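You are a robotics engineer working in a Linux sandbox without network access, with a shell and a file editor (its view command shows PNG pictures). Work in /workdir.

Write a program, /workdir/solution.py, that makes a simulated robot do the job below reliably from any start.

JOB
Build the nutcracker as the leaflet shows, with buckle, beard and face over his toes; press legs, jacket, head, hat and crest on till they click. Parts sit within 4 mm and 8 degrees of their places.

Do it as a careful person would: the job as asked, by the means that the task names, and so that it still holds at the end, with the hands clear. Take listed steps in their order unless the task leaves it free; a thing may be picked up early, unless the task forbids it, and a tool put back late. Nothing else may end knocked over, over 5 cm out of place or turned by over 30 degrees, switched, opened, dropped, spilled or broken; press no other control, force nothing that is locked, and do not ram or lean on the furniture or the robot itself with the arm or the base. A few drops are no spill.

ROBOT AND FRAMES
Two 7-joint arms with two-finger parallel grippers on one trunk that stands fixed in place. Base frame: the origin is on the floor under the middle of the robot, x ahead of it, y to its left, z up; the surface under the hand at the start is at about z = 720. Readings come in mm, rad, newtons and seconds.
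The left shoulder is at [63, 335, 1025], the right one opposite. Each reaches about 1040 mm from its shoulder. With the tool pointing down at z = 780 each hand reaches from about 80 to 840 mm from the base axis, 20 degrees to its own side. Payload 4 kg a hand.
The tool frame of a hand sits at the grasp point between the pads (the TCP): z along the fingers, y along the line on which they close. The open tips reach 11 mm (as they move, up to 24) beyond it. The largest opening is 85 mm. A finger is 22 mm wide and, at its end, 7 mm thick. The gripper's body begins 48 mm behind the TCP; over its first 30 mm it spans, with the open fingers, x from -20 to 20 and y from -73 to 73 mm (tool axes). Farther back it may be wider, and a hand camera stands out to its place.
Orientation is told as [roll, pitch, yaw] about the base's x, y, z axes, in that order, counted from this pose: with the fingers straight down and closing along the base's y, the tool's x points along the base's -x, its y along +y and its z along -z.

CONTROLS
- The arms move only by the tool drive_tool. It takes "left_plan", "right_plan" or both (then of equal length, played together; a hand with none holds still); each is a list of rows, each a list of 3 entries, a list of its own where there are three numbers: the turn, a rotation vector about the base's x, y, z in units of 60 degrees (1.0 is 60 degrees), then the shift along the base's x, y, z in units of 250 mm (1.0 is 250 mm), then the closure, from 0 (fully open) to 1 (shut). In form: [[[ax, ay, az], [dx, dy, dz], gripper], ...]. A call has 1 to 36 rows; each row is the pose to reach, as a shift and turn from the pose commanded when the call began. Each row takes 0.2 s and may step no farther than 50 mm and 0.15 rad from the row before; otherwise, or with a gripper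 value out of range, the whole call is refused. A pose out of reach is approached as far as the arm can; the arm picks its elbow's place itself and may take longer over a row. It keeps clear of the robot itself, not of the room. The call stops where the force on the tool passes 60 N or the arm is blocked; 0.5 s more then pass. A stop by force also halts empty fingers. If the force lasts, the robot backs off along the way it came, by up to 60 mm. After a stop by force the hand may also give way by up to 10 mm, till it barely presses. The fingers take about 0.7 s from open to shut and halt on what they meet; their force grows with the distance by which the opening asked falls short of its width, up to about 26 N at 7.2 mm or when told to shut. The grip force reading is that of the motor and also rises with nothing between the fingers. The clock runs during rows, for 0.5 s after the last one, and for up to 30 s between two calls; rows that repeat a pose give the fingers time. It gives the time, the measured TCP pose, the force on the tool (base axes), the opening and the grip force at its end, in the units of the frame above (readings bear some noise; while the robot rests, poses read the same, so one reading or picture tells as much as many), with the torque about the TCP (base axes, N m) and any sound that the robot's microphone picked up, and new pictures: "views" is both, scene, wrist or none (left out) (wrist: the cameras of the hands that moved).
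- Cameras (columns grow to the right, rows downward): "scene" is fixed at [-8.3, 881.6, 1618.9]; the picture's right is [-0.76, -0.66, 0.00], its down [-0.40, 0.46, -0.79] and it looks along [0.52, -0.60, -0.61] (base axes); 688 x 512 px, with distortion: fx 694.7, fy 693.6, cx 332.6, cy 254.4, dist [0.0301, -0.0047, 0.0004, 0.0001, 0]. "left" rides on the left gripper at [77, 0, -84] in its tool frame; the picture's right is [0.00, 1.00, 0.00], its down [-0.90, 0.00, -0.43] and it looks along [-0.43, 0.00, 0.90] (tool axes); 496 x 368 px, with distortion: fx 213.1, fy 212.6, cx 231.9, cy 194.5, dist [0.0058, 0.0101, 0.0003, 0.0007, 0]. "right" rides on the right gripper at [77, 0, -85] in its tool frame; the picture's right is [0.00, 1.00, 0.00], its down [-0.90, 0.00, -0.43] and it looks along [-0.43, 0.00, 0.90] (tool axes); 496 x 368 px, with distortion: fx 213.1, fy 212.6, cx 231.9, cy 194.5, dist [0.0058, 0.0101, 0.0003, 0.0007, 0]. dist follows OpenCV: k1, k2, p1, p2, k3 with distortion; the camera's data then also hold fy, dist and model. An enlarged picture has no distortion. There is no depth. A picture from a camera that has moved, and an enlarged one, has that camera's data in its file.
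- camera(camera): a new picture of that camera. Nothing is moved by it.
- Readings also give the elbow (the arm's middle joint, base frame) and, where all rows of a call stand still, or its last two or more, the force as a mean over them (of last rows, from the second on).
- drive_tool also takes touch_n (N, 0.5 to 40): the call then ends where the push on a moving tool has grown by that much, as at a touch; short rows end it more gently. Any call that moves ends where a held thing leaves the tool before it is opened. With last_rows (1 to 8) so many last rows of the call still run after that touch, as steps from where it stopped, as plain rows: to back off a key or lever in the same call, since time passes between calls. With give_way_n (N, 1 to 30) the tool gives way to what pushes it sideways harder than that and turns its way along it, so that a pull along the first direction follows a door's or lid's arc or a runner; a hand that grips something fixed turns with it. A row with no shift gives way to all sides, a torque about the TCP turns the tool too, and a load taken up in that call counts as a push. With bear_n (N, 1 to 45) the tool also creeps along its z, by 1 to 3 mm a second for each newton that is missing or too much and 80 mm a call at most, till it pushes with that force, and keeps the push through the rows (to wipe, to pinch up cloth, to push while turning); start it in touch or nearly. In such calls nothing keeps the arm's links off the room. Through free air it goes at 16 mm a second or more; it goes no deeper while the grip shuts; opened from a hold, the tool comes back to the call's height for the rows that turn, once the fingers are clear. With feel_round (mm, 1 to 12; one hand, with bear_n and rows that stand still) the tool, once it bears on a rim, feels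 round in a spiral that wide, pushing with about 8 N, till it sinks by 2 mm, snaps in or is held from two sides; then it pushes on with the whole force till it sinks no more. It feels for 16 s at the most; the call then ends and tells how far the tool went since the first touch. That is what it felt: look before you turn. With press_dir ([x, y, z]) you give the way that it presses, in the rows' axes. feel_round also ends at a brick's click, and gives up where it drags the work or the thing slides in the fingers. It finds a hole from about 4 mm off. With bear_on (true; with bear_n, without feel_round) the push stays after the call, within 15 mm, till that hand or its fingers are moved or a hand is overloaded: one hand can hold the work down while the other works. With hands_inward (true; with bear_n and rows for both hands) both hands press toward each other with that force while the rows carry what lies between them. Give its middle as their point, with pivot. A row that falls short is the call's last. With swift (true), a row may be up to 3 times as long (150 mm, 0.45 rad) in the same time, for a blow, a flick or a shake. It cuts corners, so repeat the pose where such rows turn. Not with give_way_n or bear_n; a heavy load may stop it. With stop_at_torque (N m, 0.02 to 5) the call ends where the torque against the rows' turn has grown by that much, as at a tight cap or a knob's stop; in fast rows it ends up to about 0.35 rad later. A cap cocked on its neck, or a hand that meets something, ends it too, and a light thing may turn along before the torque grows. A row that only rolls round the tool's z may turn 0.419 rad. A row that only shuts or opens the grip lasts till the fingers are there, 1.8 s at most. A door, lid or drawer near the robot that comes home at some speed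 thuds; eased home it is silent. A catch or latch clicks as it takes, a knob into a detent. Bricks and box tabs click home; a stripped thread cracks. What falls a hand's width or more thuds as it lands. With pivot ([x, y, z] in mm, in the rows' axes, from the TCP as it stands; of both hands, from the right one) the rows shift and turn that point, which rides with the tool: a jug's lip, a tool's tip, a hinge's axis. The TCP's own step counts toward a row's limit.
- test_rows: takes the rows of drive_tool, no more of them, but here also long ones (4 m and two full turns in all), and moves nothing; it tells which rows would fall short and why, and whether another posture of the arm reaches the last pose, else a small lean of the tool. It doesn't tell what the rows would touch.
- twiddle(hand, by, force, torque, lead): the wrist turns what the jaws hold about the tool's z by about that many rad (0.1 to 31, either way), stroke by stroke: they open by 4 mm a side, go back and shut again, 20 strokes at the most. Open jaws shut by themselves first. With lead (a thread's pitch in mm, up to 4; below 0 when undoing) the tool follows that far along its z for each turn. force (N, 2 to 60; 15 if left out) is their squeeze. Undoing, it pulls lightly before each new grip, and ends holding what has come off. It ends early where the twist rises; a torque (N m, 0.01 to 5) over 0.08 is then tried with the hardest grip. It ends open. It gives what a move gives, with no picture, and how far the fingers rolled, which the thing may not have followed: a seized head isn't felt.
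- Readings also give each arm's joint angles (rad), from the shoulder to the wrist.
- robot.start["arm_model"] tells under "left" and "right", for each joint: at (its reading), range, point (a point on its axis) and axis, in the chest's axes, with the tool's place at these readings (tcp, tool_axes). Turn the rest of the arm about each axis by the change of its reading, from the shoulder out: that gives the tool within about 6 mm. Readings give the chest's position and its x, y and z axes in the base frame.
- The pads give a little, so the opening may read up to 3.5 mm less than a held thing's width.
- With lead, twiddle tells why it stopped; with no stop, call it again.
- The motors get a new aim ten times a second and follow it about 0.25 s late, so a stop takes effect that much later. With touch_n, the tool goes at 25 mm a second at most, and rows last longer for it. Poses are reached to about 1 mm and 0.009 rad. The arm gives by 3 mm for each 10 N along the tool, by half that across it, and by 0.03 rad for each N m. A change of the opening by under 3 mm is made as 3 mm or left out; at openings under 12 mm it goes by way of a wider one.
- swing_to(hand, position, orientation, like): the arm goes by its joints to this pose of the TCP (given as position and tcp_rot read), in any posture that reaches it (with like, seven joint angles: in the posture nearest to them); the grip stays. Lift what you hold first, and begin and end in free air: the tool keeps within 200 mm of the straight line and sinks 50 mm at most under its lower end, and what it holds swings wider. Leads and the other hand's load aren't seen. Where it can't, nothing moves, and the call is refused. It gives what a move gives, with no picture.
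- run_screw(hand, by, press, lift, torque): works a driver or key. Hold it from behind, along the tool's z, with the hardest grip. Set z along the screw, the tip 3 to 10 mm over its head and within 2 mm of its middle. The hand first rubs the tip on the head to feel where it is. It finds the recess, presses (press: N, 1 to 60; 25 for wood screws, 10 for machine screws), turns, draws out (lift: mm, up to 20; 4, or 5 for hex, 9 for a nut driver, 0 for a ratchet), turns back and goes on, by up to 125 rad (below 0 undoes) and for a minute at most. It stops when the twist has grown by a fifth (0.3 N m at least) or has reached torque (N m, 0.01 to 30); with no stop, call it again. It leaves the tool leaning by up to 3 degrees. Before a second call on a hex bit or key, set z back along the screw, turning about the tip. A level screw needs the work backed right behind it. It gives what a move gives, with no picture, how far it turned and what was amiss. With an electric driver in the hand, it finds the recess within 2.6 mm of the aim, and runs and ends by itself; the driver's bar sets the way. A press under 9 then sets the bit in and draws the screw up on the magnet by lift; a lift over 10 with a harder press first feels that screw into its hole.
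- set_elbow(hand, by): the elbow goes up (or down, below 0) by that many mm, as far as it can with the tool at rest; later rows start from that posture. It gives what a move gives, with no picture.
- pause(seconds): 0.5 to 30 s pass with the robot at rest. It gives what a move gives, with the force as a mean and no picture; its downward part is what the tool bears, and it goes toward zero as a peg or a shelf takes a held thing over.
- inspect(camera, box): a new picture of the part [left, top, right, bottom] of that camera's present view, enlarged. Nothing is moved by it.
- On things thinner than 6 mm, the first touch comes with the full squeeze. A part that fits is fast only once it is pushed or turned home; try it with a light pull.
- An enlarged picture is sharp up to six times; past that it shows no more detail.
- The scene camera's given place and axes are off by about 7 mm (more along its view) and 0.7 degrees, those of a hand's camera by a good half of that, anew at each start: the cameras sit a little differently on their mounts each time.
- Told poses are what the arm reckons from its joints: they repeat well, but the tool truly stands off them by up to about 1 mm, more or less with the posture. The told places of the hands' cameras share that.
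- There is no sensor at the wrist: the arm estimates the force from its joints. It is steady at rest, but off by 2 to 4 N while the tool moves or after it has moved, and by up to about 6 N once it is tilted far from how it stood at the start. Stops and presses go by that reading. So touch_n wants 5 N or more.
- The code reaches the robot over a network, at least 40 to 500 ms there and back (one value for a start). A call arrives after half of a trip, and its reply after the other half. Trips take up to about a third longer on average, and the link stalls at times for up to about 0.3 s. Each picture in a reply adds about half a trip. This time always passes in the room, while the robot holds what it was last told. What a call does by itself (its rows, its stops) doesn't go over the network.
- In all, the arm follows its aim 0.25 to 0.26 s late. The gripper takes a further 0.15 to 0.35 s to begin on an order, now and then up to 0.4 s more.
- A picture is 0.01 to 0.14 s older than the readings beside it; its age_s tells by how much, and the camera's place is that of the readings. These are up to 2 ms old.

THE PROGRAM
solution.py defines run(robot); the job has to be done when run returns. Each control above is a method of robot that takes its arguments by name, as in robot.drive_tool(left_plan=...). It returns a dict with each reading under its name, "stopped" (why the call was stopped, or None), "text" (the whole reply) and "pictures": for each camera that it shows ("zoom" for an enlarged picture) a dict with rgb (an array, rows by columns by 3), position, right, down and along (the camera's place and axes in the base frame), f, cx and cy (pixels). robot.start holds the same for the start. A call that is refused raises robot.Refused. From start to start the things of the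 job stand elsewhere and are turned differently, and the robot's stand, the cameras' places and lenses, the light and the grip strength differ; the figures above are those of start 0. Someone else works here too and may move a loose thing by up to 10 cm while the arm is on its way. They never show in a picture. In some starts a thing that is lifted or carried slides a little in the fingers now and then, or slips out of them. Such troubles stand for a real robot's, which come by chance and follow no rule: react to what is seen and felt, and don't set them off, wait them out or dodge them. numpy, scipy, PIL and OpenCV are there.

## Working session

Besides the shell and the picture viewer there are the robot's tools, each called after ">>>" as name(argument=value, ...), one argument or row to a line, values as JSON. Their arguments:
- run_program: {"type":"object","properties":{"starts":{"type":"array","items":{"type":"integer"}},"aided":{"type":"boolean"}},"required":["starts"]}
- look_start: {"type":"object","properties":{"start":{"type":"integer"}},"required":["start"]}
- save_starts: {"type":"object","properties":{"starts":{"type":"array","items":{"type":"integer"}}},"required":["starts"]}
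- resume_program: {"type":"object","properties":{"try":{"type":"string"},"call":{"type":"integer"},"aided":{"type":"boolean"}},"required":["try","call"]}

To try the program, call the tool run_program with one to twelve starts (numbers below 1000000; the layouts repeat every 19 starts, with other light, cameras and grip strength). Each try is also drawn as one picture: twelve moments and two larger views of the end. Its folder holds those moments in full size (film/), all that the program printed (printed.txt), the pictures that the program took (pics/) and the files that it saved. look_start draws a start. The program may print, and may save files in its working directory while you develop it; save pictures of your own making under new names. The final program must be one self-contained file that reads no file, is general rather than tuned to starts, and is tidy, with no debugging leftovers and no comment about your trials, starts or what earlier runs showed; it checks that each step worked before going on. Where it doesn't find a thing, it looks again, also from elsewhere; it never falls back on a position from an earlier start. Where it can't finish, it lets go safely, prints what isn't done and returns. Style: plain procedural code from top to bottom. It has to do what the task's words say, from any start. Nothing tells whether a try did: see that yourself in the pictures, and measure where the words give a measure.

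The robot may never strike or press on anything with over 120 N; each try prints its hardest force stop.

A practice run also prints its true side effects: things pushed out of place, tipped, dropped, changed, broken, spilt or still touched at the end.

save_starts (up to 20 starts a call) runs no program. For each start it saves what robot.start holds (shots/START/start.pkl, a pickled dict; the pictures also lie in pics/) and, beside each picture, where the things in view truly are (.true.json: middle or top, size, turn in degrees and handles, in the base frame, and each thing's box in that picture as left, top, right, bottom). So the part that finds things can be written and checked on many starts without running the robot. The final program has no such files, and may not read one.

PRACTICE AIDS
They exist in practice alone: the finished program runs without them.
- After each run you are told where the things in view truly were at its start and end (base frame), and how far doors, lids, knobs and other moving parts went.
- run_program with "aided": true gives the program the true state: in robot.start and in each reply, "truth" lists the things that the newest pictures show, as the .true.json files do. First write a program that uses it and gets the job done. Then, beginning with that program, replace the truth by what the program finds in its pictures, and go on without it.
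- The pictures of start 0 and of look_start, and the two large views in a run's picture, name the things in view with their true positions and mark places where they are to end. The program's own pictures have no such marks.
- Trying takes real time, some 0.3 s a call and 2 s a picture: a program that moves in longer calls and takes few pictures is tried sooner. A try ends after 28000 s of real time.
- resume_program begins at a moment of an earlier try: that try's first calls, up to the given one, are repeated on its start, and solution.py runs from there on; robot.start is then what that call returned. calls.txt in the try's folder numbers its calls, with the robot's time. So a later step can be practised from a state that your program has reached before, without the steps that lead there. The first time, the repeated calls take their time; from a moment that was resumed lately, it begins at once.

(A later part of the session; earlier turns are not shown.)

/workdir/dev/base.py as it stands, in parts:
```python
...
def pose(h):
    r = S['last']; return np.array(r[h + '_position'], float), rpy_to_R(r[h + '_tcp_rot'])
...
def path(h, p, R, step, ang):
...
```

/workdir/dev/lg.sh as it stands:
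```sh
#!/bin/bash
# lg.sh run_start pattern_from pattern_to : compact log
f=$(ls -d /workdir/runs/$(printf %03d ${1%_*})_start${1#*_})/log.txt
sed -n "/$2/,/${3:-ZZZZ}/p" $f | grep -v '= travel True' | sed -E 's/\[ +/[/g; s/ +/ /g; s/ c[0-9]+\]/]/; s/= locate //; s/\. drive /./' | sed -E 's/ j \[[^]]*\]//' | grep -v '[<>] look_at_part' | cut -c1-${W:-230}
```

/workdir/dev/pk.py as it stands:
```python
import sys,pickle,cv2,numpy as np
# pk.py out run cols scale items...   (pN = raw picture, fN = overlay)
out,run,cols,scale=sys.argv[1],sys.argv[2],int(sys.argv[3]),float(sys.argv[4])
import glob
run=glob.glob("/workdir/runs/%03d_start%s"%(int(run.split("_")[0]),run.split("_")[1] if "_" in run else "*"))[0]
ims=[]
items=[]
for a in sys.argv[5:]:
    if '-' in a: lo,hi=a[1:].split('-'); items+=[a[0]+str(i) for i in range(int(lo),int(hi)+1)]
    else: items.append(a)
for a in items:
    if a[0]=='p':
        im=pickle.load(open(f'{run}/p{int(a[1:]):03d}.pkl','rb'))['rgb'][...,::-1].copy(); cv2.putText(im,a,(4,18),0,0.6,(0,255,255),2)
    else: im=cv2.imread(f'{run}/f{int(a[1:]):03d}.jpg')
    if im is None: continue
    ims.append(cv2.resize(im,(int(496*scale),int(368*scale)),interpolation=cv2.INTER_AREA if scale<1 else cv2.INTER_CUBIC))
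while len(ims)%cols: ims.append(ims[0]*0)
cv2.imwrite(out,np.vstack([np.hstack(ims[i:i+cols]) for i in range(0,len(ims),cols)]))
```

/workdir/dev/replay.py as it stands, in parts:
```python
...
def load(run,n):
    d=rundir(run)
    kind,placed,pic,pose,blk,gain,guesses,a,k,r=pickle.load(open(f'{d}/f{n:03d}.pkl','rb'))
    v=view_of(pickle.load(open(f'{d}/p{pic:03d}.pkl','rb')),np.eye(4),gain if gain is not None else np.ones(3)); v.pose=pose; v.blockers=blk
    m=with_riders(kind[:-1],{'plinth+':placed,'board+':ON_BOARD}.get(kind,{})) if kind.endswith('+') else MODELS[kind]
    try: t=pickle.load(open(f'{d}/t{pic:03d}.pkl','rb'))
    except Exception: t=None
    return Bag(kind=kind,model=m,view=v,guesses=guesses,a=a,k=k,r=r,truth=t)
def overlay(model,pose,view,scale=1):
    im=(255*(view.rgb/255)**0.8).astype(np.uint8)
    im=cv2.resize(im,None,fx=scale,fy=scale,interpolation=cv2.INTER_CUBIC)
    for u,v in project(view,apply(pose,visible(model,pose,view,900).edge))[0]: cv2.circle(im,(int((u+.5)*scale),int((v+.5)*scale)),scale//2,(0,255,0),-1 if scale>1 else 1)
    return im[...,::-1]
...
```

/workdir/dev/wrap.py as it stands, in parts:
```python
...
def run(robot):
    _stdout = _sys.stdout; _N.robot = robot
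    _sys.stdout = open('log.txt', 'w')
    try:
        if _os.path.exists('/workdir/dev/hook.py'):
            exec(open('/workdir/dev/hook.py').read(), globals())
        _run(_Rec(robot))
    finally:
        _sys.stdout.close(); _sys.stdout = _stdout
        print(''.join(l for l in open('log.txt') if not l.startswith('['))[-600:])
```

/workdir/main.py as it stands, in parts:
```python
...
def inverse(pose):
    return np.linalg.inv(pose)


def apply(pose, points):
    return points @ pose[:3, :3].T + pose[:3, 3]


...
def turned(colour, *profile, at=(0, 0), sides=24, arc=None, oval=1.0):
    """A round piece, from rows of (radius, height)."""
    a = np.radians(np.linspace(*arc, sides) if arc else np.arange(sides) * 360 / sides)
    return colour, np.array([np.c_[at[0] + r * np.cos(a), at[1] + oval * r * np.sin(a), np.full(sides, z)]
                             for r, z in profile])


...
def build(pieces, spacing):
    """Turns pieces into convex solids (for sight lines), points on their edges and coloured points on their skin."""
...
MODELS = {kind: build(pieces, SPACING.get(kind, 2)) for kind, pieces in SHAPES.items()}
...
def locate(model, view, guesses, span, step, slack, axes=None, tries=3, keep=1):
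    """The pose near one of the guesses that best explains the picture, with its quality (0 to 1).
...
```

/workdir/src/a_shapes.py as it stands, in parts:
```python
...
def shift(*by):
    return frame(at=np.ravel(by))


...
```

```bash
cd /workdir && W=150 dev/lg.sh 48_408 'fit_part staff' | grep -v -E 'holds_steady|look_at_load' | sed -n '91,135p'; grep -E 'look_at_tip' runs/048_start408/log.txt | cut -c1-130 | head -14; python3 dev/pk.py /tmp/a.png 48_408 3 0.8 f111 f117 f129 f131 f133 f135
```

```text
[419 t682] f129 p117 tip q0.59 e0.44 c0.94 n1 [589.7 31.4 743.5][0. 0. 19.4] 
[419 t682] = look_at_tip p117 [589.7 31.4 743.5] exp [604.6 35.9 743.5] d [-15. -4.5 0. ]
[420 t682] .l 2 [593.2 31.6 833.5] F [-1.9 1.6 -0.2] gap 8.8 
[421 t683] .l 4 [590.1 39.5 831.7] F [-1.9 0.1 1. ] gap 8.8 
[422 t685] .l 10 {'touch_n': 7.5} [589.6 39.2 827.4] F [-1.4 2.2 0.9] gap 8.8 ["stopped in row 5 (left hand): the force on the tool changed by as much
[423 t686] .l 2 {'bear_n': 9, 'feel_round': 4} [592. 43. 822.4] F [-5. 0.3 10.1] gap 8.8 ['the left tool went since the first touch: [2.2, 3.7, -2.1]'
[424 t704] .l 2 [591. 44.6 822.6] F [-1.3 0.3 1.5] gap 8.8 
[425 t705] .l 14 {'bear_n': 9} [591.5 43.8 822.1] F [-1.7 0.7 8. ] gap 8.8 
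[426 t708] .l 2 [591. 44.8 822.3] F [-0.5 0.8 2.2] gap 8.8 
[427 t709] .l 6 [590.6 39.4 848.1] F [-2.7 3.2 -0.6] gap 8.8 
[427 t711] < put_on blocked
[427 t711] = plan staff left w8.8 lean0 tilt 50 at [589.8 39.5 810.4] goal 1 end [601.8 43.8 726.2][0. 0. 19.4]
[427 t711] > put_on left staff
[429 t711] .l 10 [589.7 39.3 865.4] F [-0.8 2.9 2.9] gap 8.8 
[430 t714] f130 p118 plinth+ q0.89 e0.86 c0.94 n5 [646.3 75.1 719.9][0.1 0.1 4.4] ERR [0.3 0.1 0.4] yaw 0 tilt 0/0
[430 t714] = measure_figure [601.8 43.7 726.2][0.1 -0. 19.5]
[432 t714] .l 9 [589.6 39.8 847.5] F [-0.6 1.4 1.1] gap 8.8 
[433 t718] .l 2 [591.6 32.2 847.4] F [-0.3 2.2 -0.2] gap 8.8 
[434 t719] .l 14 {'touch_n': 7.5} [592.1 31.6 822.5] F [-0.7 1.8 2.7] gap 8.8 ["stopped in row 13 (left hand): the force on the tool changed by as muc
[435 t722] .l 2 [592. 31.8 824.5] F [-1.4 1.4 0.5] gap 8.8 
[436 t723] f131 p119 tip q0.75 e0.73 c0.77 n1 [608.4 36.9 743.7][0. -0. 19.1] 
[436 t723] = look_at_tip p119 [608.4 36.9 743.7] exp [603.9 35.7 743.7] d [4.5 1.2 -0. ]
[437 t723] .l 2 [591.9 32. 828.9] F [-1.1 1.1 -0.9] gap 8.8 
[438 t724] .l 2 [590.4 39.6 829.2] F [-1.2 -0.1 1.4] gap 8.8 
[439 t725] .l 10 {'touch_n': 7.5} [590.7 38.7 823.9] F [-1. 0.3 3.9] gap 8.8 ["stopped in row 5 (left hand): the force on the tool changed by as much 
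[440 t727] .l 2 [590.6 39.1 824.9] F [-1.1 1.3 1.7] gap 8.8 
[441 t728] .l 2 {'bear_n': 9, 'feel_round': 4} [586.6 40.4 820.8] F [-2.7 -2.5 9. ] gap 8.8 ['the left tool went since the first touch: [-4.1, 1.9, -2
[442 t745] .l 2 [586.6 45.5 820.9] F [-2.8 -0.7 3.4] gap 8.8 
[443 t746] .l 14 {'bear_n': 9} [587.1 45.7 820.6] F [-3.4 0.1 8.1] gap 8.8 
[444 t750] .l 2 [586.7 46.9 820.7] F [-2.2 0.2 1.9] gap 8.8 
[445 t751] .l 6 [589.9 38.4 845.4] F [-2.3 2.8 -0.9] gap 8.8 
[445 t753] < put_on blocked
[445 t753] = plan staff left w8.8 lean0 tilt 46 at [589.8 39.4 808.1] goal 1 end [601.6 43.5 726.4][0. 0. 19.4]
[445 t753] > put_on left staff
[447 t753] .l 11 [589.5 39.7 863.4] F [-1.7 0.8 1.1] gap 8.8 
[448 t756] f132 p120 plinth+ q0.91 e0.90 c0.95 n5 [646.4 74.9 720.2][0.1 0. 4.5] ERR [0.4 -0.1 0.7] yaw 0 tilt 0/0
[448 t756] = measure_figure [601.9 43.6 726.4][0.1 -0. 19.5]
[450 t756] .l 10 [590.4 39.8 845.2] F [-1.2 1.1 0.9] gap 8.8 
[451 t760] .l 2 [592.4 31.5 845.6] F [-1.8 1.2 0.3] gap 8.8 
[452 t761] .l 14 {'touch_n': 7.5} [593. 31.4 820.9] F [-1.6 3.4 3. ] gap 8.8 ["stopped in row 13 (left hand): the force on the tool changed by as much
[453 t764] .l 2 [592.9 31.6 822.1] F [-1.3 3.5 1.7] gap 8.8 
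[454 t765] f133 p121 tip q0.73 e0.66 c0.84 n1 [607. 37.5 743.9][-0. 0. 19.4] 
[454 t765] = look_at_tip p121 [607. 37.5 743.9] exp [604.4 36.1 743.9] d [2.7 1.4 0. ]
[455 t765] .l 2 [592.9 31.2 827.3] F [-1.2 2.9 0.7] gap 8.8 
[456 t766] .l 2 [590.2 39.3 826.9] F [-1.7 1.6 0.4] gap 8.8 
[363 t565 c106]   = look_at_tip p102 [595.9  48.9 743.1] exp [595.2  47.4 743.1] d [0.7 1.4 0. ]
[419 t682 c147]   = look_at_tip p117 [589.7  31.4 743.5] exp [604.6  35.9 743.5] d [-15.   -4.5   0. ]
[436 t723 c149]   = look_at_tip p119 [608.4  36.9 743.7] exp [603.9  35.7 743.7] d [ 4.5  1.2 -0. ]
[454 t765 c150]   = look_at_tip p121 [607.   37.5 743.9] exp [604.4  36.1 743.9] d [2.7 1.4 0. ]
[470 t805 c152]   = look_at_tip p123 [607.8  36.8 743.9] exp [604.6  34.9 743.9] d [ 3.2  1.9 -0. ]
[488 t847 c153]   = look_at_tip p125 [608.2  36.4 743.8] exp [604.5  35.8 743.8] d [ 3.8  0.6 -0. ]
[508 t891 c155]   = look_at_tip p127 [608.   37.3 743.7] exp [603.3  35.8 743.7] d [ 4.7  1.5 -0. ]
[526 t933 c156]   = look_at_tip p129 [589.8  30.6 743.7] exp [604.8  35.7 743.7] d [-15.   -5.1  -0. ]
[541 t963 c158]   = look_at_tip p131 [608.   36.9 743.9] exp [603.6  35.1 743.9] d [ 4.4  1.8 -0. ]
[558 t994 c159]   = look_at_tip p133 [601.   34.3 743.6] exp [605.   35.7 743.6] d [-4.  -1.4  0. ]
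[575 t1034 c161]   = look_at_tip p135 [605.4  35.2 743.6] exp [604.6  34.6 743.6] d [0.8 0.6 0. ]
[593 t1077 c162]   = look_at_tip p137 [600.3  33.  743.8] exp [604.   34.3 743.8] d [-3.6 -1.3  0. ]
[612 t1120 c165]   = look_at_tip p139 [589.8  31.7 743.5] exp [605.8  35.8 743.5] d [-16.   -4.1  -0. ]
[629 t1161 c166]   = look_at_tip p141 [589.6  43.2 743.3] exp [598.7  50.6 743.3] d [-9.1 -7.4 -0. ]
```

View /tmp/a.png

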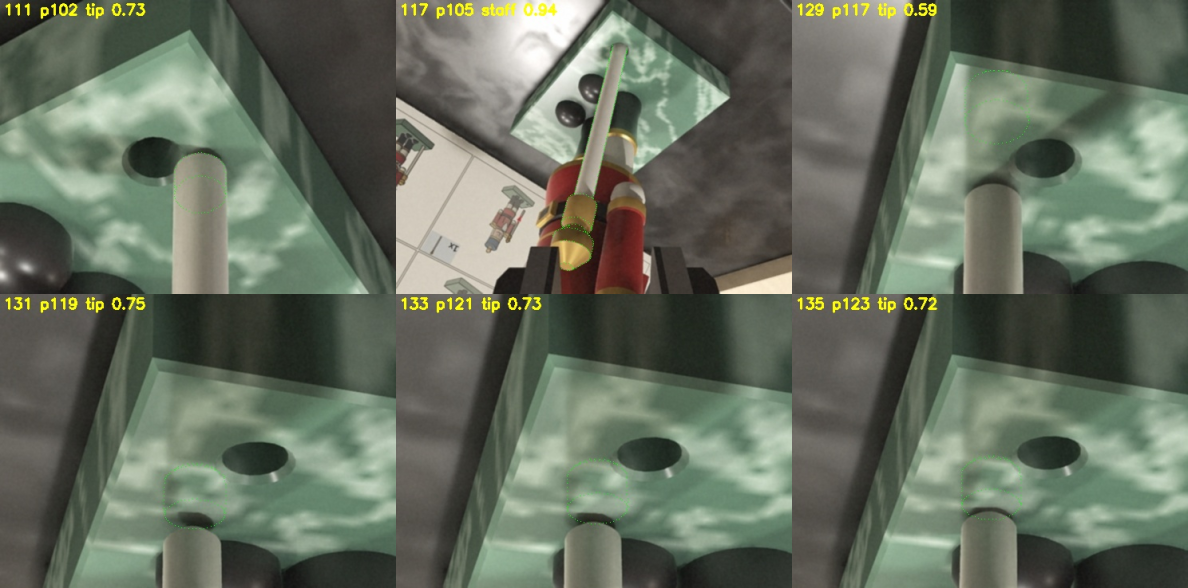

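```bash
cd /workdir && cat dev/replay.py; sed -n '/^def visible/,/^def edge_normals/p' src/b_vision.py; sed -n '/^def refine/,/^def evidence/p' src/b_vision.py; grep -n '^SPACING' src/*.py; grep -l "tip q" runs/*/log.txt | wc -l
```

```text
import pickle,sys,glob,numpy as np
sys.path.insert(0,'/workdir')
import main as M
from main import *
np.set_printoptions(precision=1,suppress=True,linewidth=200)
def rundir(r): a,b=r.split('_'); return f'/workdir/runs/{int(a):03d}_start{b}'
def load(run,n):
    d=rundir(run)
    kind,placed,pic,pose,blk,gain,guesses,a,k,r=pickle.load(open(f'{d}/f{n:03d}.pkl','rb'))
    v=view_of(pickle.load(open(f'{d}/p{pic:03d}.pkl','rb')),np.eye(4),gain if gain is not None else np.ones(3)); v.pose=pose; v.blockers=blk
    m=with_riders(kind[:-1],{'plinth+':placed,'board+':ON_BOARD}.get(kind,{})) if kind.endswith('+') else MODELS[kind]
    try: t=pickle.load(open(f'{d}/t{pic:03d}.pkl','rb'))
    except Exception: t=None
    return Bag(kind=kind,model=m,view=v,guesses=guesses,a=a,k=k,r=r,truth=t)
def overlay(model,pose,view,scale=1):
    im=(255*(view.rgb/255)**0.8).astype(np.uint8)
    im=cv2.resize(im,None,fx=scale,fy=scale,interpolation=cv2.INTER_CUBIC)
    for u,v in project(view,apply(pose,visible(model,pose,view,900).edge))[0]: cv2.circle(im,(int((u+.5)*scale),int((v+.5)*scale)),scale//2,(0,255,0),-1 if scale>1 else 1)
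    return im[...,::-1]
def ev(f,p):
    e=evidence(f.model,p,f.view); return f'e{e[0]/e[1]:.2f} c{e[2]/e[3]:.2f} n{e[1]:.0f}'
def visible(model, pose, view, most, whole=False):
    """The edge points and skin points that the camera sees; with whole, also those outside its picture or covered."""
    eye = apply(inverse(pose), view.pose[:3, 3])
    rays = unit(eye - model.edge)
    left, right = np.sum(rays * model.left, 1), np.sum(rays * model.right, 1)
    edges = np.flatnonzero((left * right < 0) | (model.sharp & (left > 0) & (right > 0)))
    edges = edges[::1 + len(model.edge) // (4 * most)]
    skin = np.arange(0, len(model.skin), 1 + len(model.skin) // (2 * most))
    facing = np.sum(unit(eye - model.skin[skin]) * model.normal[skin], 1)
    skin, facing = skin[facing > 0.2], facing[facing > 0.2]
    points = np.vstack([model.edge[edges], model.skin[skin]])
    world = apply(pose, points)
    seen = np.ones(len(points), bool) if whole else in_picture(view, world)
    seen[seen] = ~hidden(model.solids, points[seen], eye)
    if not whole:
        seen[seen] = ~hidden(view.blockers, world[seen], view.pose[:3, 3])
    on_edge, on_skin = seen[:len(edges)], seen[len(edges):]
    edges, skin = edges[on_edge], skin[on_skin]
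    share = np.bincount(model.colour, minlength=len(COLOURS))[model.colour[skin]] / len(model.colour)
    return Bag(edge=model.edge[edges], along=model.along[edges], length=norm(np.cross(rays[edges], model.along[edges])),
               skin=model.skin[skin], colour=model.colour[skin], area=facing[on_skin] * np.minimum(share ** -0.5, 4))


def edge_normals(view, seen, pose):
def refine(model, start, view, axes, slack, reach):
    """Pulls the model's edges onto the picture's. Slack tells how far it may shift along and turn about the axes."""
    pose, hub = start, model.middle * UP
    mm = pixel_size(view, apply(pose, hub))
    to_axes = np.kron(np.eye(2), axes.T)
    stiffness = to_axes.T @ np.diag(1 / np.r_[slack[:3], np.radians(slack[3:])] ** 2) @ to_axes
    for count, span in enumerate(np.geomspace(max(reach / mm, 2), max(0.7 / mm, 1.8), 8)):
        if count % 3 == 0:
            seen = visible(model, pose, view, 700)
        if len(seen.edge) < 12:
            break
        offset, clear, rate = match_edges(view, seen, pose, span)
        centre = apply(pose, hub)
        jacobian = np.c_[rate, np.cross(apply(pose, seen.edge) - centre, rate)]
        weight = clear * seen.length / (1 + (offset / (0.4 * span)) ** 2)
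        weight *= 60 / len(weight) / max(0.25 / mm, 0.4) ** 2
        drift = np.r_[apply(start, hub) - centre, rotvec(start[:3, :3] @ pose[:3, :3].T)]
        step = np.linalg.solve(jacobian.T @ (jacobian * weight[:, None]) + stiffness,
                               jacobian.T @ (weight * offset) + stiffness @ drift)
        pose = frame(spin(step[3:]), centre + step[:3]) @ shift(-centre) @ pose
    return pose


def evidence(model, pose, view):
src/a_shapes.py:207:SPACING = {'leaflet': 12, 'board': 5, 'plinth': 3, 'crest': 1.3, 'tip': 1}
47
```

```bash
cd /workdir && cat > dev/t_tip.py <<'E'
import sys,re; sys.path.insert(0,'/workdir/dev')
from replay import *
LONG={L:build([turned('white', (3.7, 0), (4.4, 0.7), (4.4, L), sides=16)],1) for L in (16,30)}
ims=[]
for log in sorted(glob.glob('/workdir/runs/0[2-9]*/log.txt')):
    run=log.split('/')[-2]; run=run[:3]+'_'+run[9:]
    for l in open(log):
        m=re.search(r'locate f(\d+) p(\d+) tip q',l)
        if not m: continue
        try: f=load(run,int(m.group(1)))
        except Exception as e: continue
        g=f.guesses[0]; out=[]
        fits=[locate(mod,f.view,f.guesses,*f.a,**f.k) for mod in (MODELS['tip'],*LONG.values())]
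        d=[apply(inverse(g),x.pose[:3,3])[0] for x in fits]
        flag=np.ptp(d)>1
        if flag or '-a' in sys.argv: print(run,m.group(1),' '.join(f'{a:5.1f}/q{x.quality:.2f}' for a,x in zip(d,fits)))
        if flag:
            im=overlay(LONG[16],fits[1].pose,f.view).copy(); cv2.putText(im,f'{run} {m.group(1)}',(4,22),0,0.8,(0,255,255),2); ims.append(cv2.resize(im,(298,221)))
        else: ims.append(None); qs=globals().setdefault('qs',[]); qs.append([x.quality for x in fits])
print(len(ims),np.percentile(qs,[0,10,50],axis=0).round(2).tolist())
ims=[i for i in ims if i is not None][:20]
ims+=[np.zeros_like(ims[0])]*(-len(ims)%5)
cv2.imwrite('/tmp/a.png',np.vstack([np.hstack(ims[i:i+5]) for i in range(0,len(ims),5)]))
E
python3 dev/t_tip.py
```

```text
029_10 18  -0.1/q0.72   2.2/q0.69  -0.1/q0.67
030_8 199   1.7/q0.76   1.7/q0.86  -0.3/q0.95
034_115 191   5.9/q0.63   4.3/q0.61   4.7/q0.71
034_115 217  -2.0/q0.72  -2.1/q0.95  -7.1/q0.93
034_115 224   9.5/q0.67   9.4/q0.79   4.7/q0.90
034_115 226  -3.8/q0.73  -4.1/q0.96  -9.2/q0.94
034_115 235  11.3/q0.62   0.2/q0.71   0.0/q0.89
034_115 237 -11.3/q0.71 -11.2/q0.79 -14.5/q0.99
034_115 239   6.6/q0.64   6.5/q0.68  -9.3/q0.86
034_124 147 -10.1/q0.68 -10.2/q0.80 -14.8/q0.94
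036_201 137 -16.3/q0.65  -1.3/q0.69  -1.2/q0.79
036_211 135   2.5/q0.72   2.5/q0.78   0.7/q0.95
048_407 140   1.8/q0.75   1.8/q0.82   0.3/q0.97
048_408 111   1.6/q0.73   1.6/q0.79   0.5/q0.90
048_408 129 -15.6/q0.59   8.7/q0.80   6.1/q0.89
048_408 131   4.6/q0.75   4.7/q0.70 -15.8/q0.58
048_408 133   3.0/q0.73 -16.3/q0.69 -13.0/q0.51
048_408 135   3.6/q0.72   4.3/q0.69 -16.3/q0.60
048_408 137   3.7/q0.72 -16.1/q0.69 -16.1/q0.61
048_408 139   5.0/q0.71 -10.8/q0.64 -16.4/q0.61
048_408 141 -15.8/q0.60  14.3/q0.76   6.3/q0.77
048_408 143   4.7/q0.70 -14.8/q0.72 -15.2/q0.49
048_408 145  -4.3/q0.69 -16.0/q0.67 -15.9/q0.61
048_408 147   1.0/q0.63 -15.3/q0.68 -15.5/q0.61
048_408 149  -3.9/q0.73 -15.2/q0.68 -15.7/q0.61
048_408 151 -16.5/q0.63   5.8/q0.71 -16.8/q0.63
048_408 153 -11.7/q0.82  -0.3/q0.62  -0.3/q0.62
78 [[0.46, 0.52, 0.71], [0.62, 0.68, 0.75], [0.71, 0.78, 0.98]]
```

View /tmp/a.png

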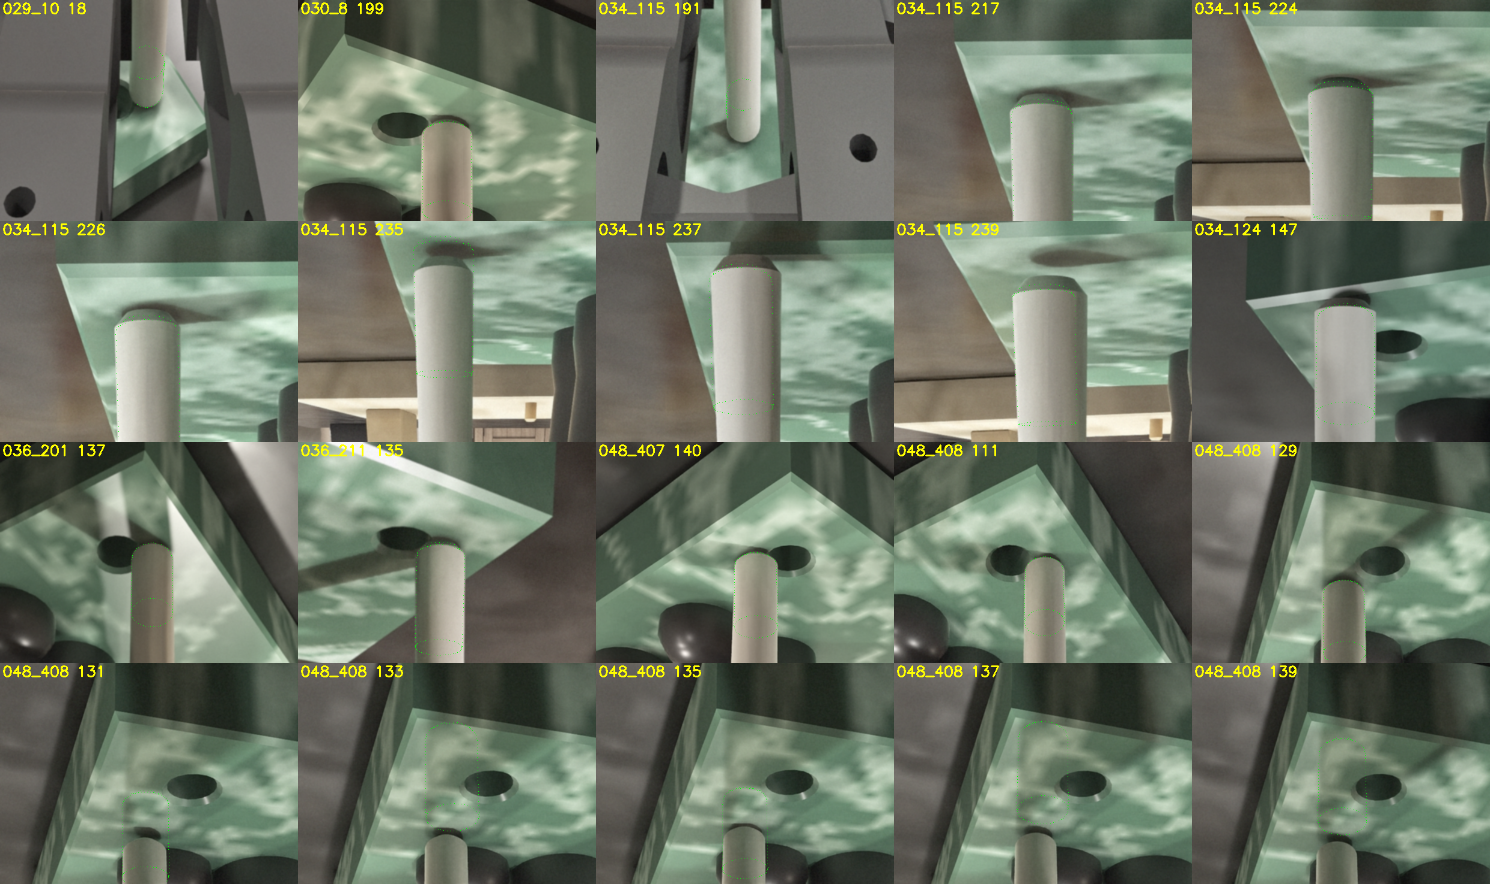

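```bash
cd /workdir && sed -i "s/^LONG=.*/LONG={16:build([turned('white', (2.9, 0), (4.4, 1.5), (4.4, 40), sides=16)],1),30:build([turned('white', (3.7, 0), (4.4, 0.7), (4.4, 30), sides=16)],1)}/; s/flag=np.ptp(d)>1/flag=np.ptp(d)>1.2 or fits[1].quality<0.75/; s/\[:20\]/[:25]/" dev/t_tip.py && python3 dev/t_tip.py
```

```text
029_10 18  -0.1/q0.72   1.8/q0.78  -0.1/q0.67
030_8 199   1.7/q0.76   0.3/q1.00  -0.3/q0.95
031_16 126   0.8/q0.74  -0.8/q0.98   0.8/q0.98
034_114 135  -1.9/q0.75  -3.3/q0.98  -2.0/q0.99
034_115 173  -0.4/q0.75  -2.3/q0.98  -0.4/q0.99
034_115 175   0.4/q0.73  -1.5/q0.96   0.4/q0.98
034_115 177  -0.1/q0.75  -2.1/q0.98  -0.2/q0.99
034_115 191   5.9/q0.63   4.3/q0.74   4.7/q0.71
034_115 193  -0.9/q0.59   0.4/q0.76  -0.2/q0.71
034_115 215  10.4/q0.68   6.7/q0.97  10.2/q0.93
034_115 217  -2.0/q0.72  -4.9/q0.97  -7.1/q0.93
034_115 224   9.5/q0.67   6.0/q0.96   4.7/q0.90
034_115 226  -3.8/q0.73  -7.0/q1.00  -9.2/q0.94
034_115 228  -1.1/q0.73  -4.2/q0.95  -1.1/q0.99
034_115 235  11.3/q0.62   7.5/q0.92   0.0/q0.89
034_115 237 -11.3/q0.71 -14.6/q0.92 -14.5/q0.99
034_115 239   6.6/q0.64   2.3/q0.86  -9.3/q0.86
034_116 125  -3.6/q0.73  -5.2/q1.00  -3.6/q0.99
034_124 147 -10.1/q0.68 -13.7/q0.98 -14.8/q0.94
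035_119 122  -1.4/q0.75  -2.7/q1.00  -1.4/q1.00
036_200 202  -2.1/q0.77  -3.5/q0.98  -2.2/q0.98
036_201 137 -16.3/q0.65  -2.0/q0.96  -1.2/q0.79
036_201 139  16.2/q0.70   1.2/q0.74  16.2/q0.98
036_206 148   0.3/q0.72  -0.9/q0.96   0.3/q0.96
036_208 137   0.6/q0.74  -1.6/q0.98   0.5/q0.98
036_209 154  -0.3/q0.75  -1.6/q0.99  -0.3/q0.99
036_211 135   2.5/q0.72   0.5/q0.99   0.7/q0.95
038_301 195   0.9/q0.73  -0.5/q0.96   0.8/q0.96
048_401 182  -0.2/q0.71  -1.9/q0.92  -0.3/q0.98
048_404 131  -0.8/q0.73  -2.2/q1.00  -0.9/q1.00
048_405 156   0.6/q0.66   0.9/q0.71   1.2/q0.74
048_407 140   1.8/q0.75   0.8/q1.00   0.3/q0.97
048_408 111   1.6/q0.73  -0.2/q0.98   0.5/q0.90
048_408 129 -15.6/q0.59 -16.4/q0.70   6.1/q0.89
048_408 131   4.6/q0.75 -16.3/q0.61 -15.8/q0.58
048_408 133   3.0/q0.73 -15.2/q0.50 -13.0/q0.51
048_408 135   3.6/q0.72 -16.8/q0.66 -16.3/q0.60
048_408 137   3.7/q0.72 -17.0/q0.65 -16.1/q0.61
048_408 139   5.0/q0.71 -15.0/q0.62 -16.4/q0.61
048_408 141 -15.8/q0.60 -16.6/q0.68   6.3/q0.77
048_408 143   4.7/q0.70 -16.3/q0.50 -15.2/q0.49
048_408 145  -4.3/q0.69 -13.5/q0.59 -15.9/q0.61
048_408 147   1.0/q0.63 -16.5/q0.62 -15.5/q0.61
048_408 149  -3.9/q0.73 -16.3/q0.67 -15.7/q0.61
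048_408 151 -16.5/q0.63   0.9/q0.71 -16.8/q0.63
048_408 153 -11.7/q0.82  18.3/q0.75  -0.3/q0.62
048_409 130  -0.6/q0.74  -2.0/q0.99  -0.7/q0.99
78 [[0.46, 0.75, 0.72], [0.57, 0.77, 0.75], [0.69, 0.99, 0.97]]
```

View /tmp/a.png

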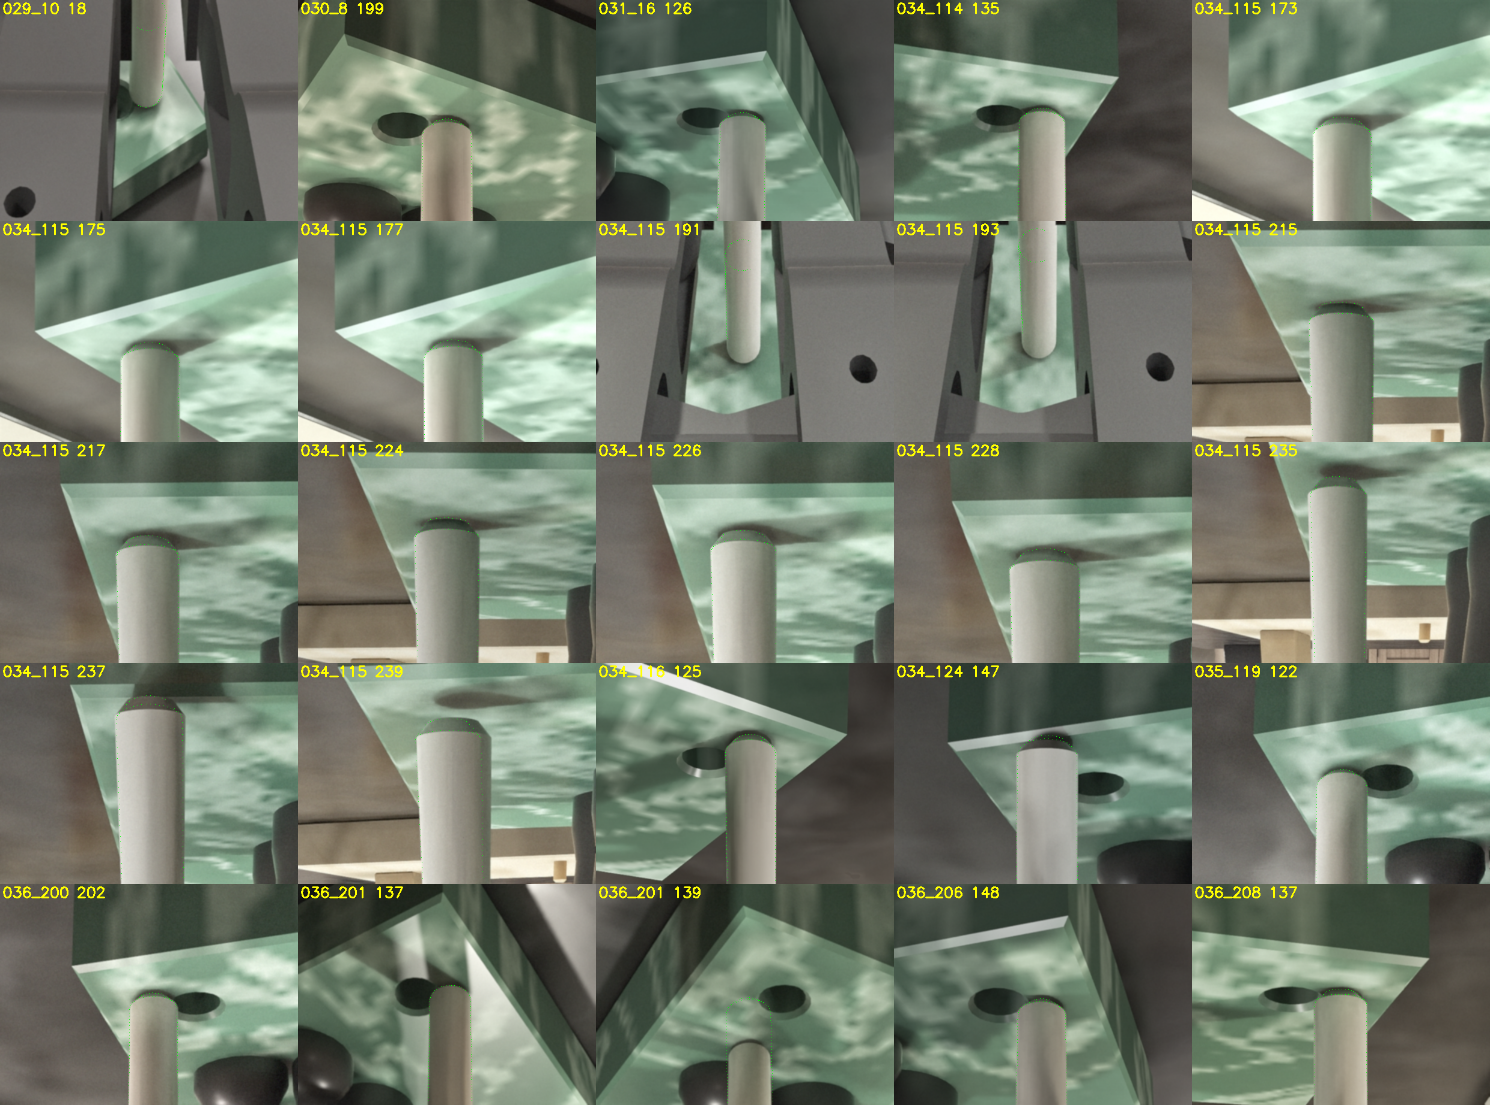

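```bash
cd /workdir && sed -n '/^def build/,/^def inside/p' src/a_shapes.py | head -40; sed -n '200,210p' src/a_shapes.py; cat > dev/t_tip.py <<'E'
import sys,re; sys.path.insert(0,'/workdir/dev')
from replay import *
def mk(L):
    T=build([turned('white', (2.9, 0), (4.4, 1.5), (4.4, L), sides=16)],0.7)
    low=T.edge[:,2]<L-0.5
    for k in ('along','left','right','sharp','edge'): setattr(T,k,getattr(T,k)[low])
    return T
LONG=[mk(10),mk(15),mk(40)]
ims=[];qs=[]
for log in sorted(glob.glob('/workdir/runs/0[2-9]*/log.txt')):
    run=log.split('/')[-2]; run=run[:3]+'_'+run[9:]
    for l in open(log):
        m=re.search(r'locate f(\d+) p(\d+) tip q',l)
        if not m: continue
        try: f=load(run,int(m.group(1)))
        except Exception as e: continue
        g=f.guesses[0]; out=[]
        fits=[max((locate(mod,f.view,[g@shift(far,0,0)],(4,1.5,0),*f.a[1:],keep=0) for far in range(-24,25,8)),key=lambda x:x.quality) for mod in LONG[:2]]+[locate(LONG[2],f.view,f.guesses,*f.a)]
        d=[apply(inverse(g),x.pose[:3,3])[0] for x in fits]
        flag=np.ptp(d)>1.2 or fits[1].quality<0.8
        if flag or '-a' in sys.argv: print(run,m.group(1),' '.join(f'{a:5.1f}/q{x.quality:.2f}' for a,x in zip(d,fits)))
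        if flag:
            im=overlay(LONG[1],fits[1].pose,f.view).copy(); cv2.putText(im,f'{run} {m.group(1)}',(4,22),0,0.8,(0,255,255),2); ims.append(cv2.resize(im,(298,221)))
        else: qs.append([x.quality for x in fits])
print(len(ims),np.percentile(qs,[0,10,50],axis=0).round(2).tolist())
ims=ims[:25]
ims+=[np.zeros_like(ims[0])]*(-len(ims)%5)
cv2.imwrite('/tmp/a.png',np.vstack([np.hstack(ims[i:i+5]) for i in range(0,len(ims),5)]))
E
python3 dev/t_tip.py
```

```text
def build(pieces, spacing):
    """Turns pieces into convex solids (for sight lines), points on their edges and coloured points on their skin."""
    solids, edges, skin = [], [], []
    for colour, rings in pieces:
        count, sides = rings.shape[:2]
        after = np.roll(rings, -1, 1)
        if colour in ('hole', 'paint'):
            outs = unit(rings[0] * [1, 1, 0]) if colour == 'paint' else [UP if rings[0, 0, 2] > 0 else -UP] * sides
            edges += [(a, b, out, out, True) for a, b, out in zip(rings[0], after[0], outs)]
            continue
        faces = unit(np.cross(after[1:] - rings[:-1], rings[1:] - after[:-1]))
        around = np.concatenate([np.tile(-UP, (1, sides, 1)), faces, np.tile(UP, (1, sides, 1))])
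        for i, j in np.ndindex(count, sides):
            edges.append((rings[i, j], after[i, j], around[i, j], around[i + 1, j], around[i, j] @ around[i + 1, j] < 0.85))
        for i, j in np.ndindex(count - 1, sides):
            edges.append((rings[i, j], rings[i + 1, j], faces[i, j - 1], faces[i, j], sides == 4))
        for i in range(count - 1):
            normals = np.vstack([faces[i], -UP, UP])
            solids.append(np.c_[normals, np.sum(normals * np.vstack([rings[i], rings[i, 0], rings[i + 1, 0]]), 1)])
        middles = np.repeat(rings[[0, -1]].mean(1, keepdims=True), sides, 1)
        low = np.concatenate([middles[:1], rings])
        high = np.concatenate([rings, middles[1:]])
        corners = np.array([low, np.roll(low, -1, 1), np.roll(high, -1, 1), high]).reshape(4, -1, 3)
        for a, b, c in (corners[[0, 1, 2]], corners[[0, 2, 3]]):
            area = norm(np.cross(b - a, c - a)) / 2
            skin.append(np.c_[a, b, c, around.reshape(-1, 3), area, np.full(len(a), COLOURS.index(colour))])
    rows = []
    for a, b, left, right, sharp in edges:
        steps = int(norm(b - a) / spacing * 1.5 + 0.75)
        rows += [np.r_[a + (b - a) * (i + 0.5) / steps, unit(b - a), left, right, sharp] for i in range(steps)]
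    rows, skin = np.array(rows), np.vstack(skin)
    area = np.cumsum(skin[:, 12])
    marks = np.arange(0.5, area[-1] / spacing ** 2)
    skin = skin[np.searchsorted(area, marks * spacing ** 2)]
    u, v = np.sqrt(marks * 0.7548777 % 1)[:, None], (marks * 0.5698403 % 1)[:, None]
    points = (1 - u) * skin[:, :3] + u * (1 - v) * skin[:, 3:6] + u * v * skin[:, 6:9]
    outer = ~inside(solids, points + 0.3 * skin[:, 9:12])
    corners = np.vstack([rings.reshape(-1, 3) for _, rings in pieces])
    return Bag(solids=solids, edge=rows[:, :3], along=rows[:, 3:6], left=rows[:, 6:9], right=rows[:, 9:12],
               sharp=rows[:, 12] > 0, skin=points[outer], normal=skin[outer, 9:12], colour=skin[outer, 13].astype(int),
        rate = rays @ planes[:, :3].T
        meet = (planes[:, 3] - 0.03 - start @ planes[:, :3].T) / np.where(np.abs(rate) < 1e-9, 1e-9, rate)
        enter = np.where(rate < 0, meet, 0).max(1).clip(0)
        out |= enter < np.minimum(np.where(rate >= 0, meet, 1e4).min(1), norm(eye - points))
    return out


SPACING = {'leaflet': 12, 'board': 5, 'plinth': 3, 'crest': 1.3, 'tip': 1}
MODELS = {kind: build(pieces, SPACING.get(kind, 2)) for kind, pieces in SHAPES.items()}
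FACE = build(SHAPES['head'][2:3] + SHAPES['head'][5:], 1)       # the nose and the paint
FACE.solids = MODELS['head'].solids
034_115 191  11.5/q0.68   4.4/q1.00   4.4/q0.99
034_115 193   4.6/q0.66  -4.0/q1.00   0.0/q1.00
034_115 239  -3.0/q0.89  -3.2/q0.90   2.3/q0.86
034_124 147 -13.7/q0.96 -11.7/q0.97 -13.7/q0.97
036_201 139  16.3/q1.00  16.4/q1.00   1.3/q0.74
048_401 182  -3.0/q0.93  -3.0/q0.95  -1.8/q0.96
048_408 129   7.8/q1.00   7.8/q1.00 -16.4/q0.70
048_408 131  21.9/q0.95  21.9/q0.95   3.5/q0.72
048_408 133  19.7/q1.00  19.7/q1.00   2.6/q0.72
048_408 135  18.4/q1.00  18.4/q1.00   3.2/q0.77
048_408 137  19.8/q0.96  19.8/q0.97 -13.0/q0.59
048_408 139  23.4/q0.95  23.4/q0.95 -15.0/q0.62
048_408 143 -18.9/q0.75 -18.4/q0.70 -16.2/q0.50
048_408 145  19.2/q1.00  19.2/q1.00 -16.9/q0.61
048_408 147 -19.6/q0.76 -18.9/q0.72 -16.5/q0.62
048_408 149  20.9/q0.87  20.5/q0.90 -16.3/q0.67
048_408 151  17.0/q0.97  17.0/q0.97   1.0/q0.71
048_408 153  27.0/q0.87  27.2/q0.89  13.4/q0.67
18 [[0.89, 0.9, 0.89], [0.95, 0.96, 0.96], [0.99, 0.99, 0.98]]
```

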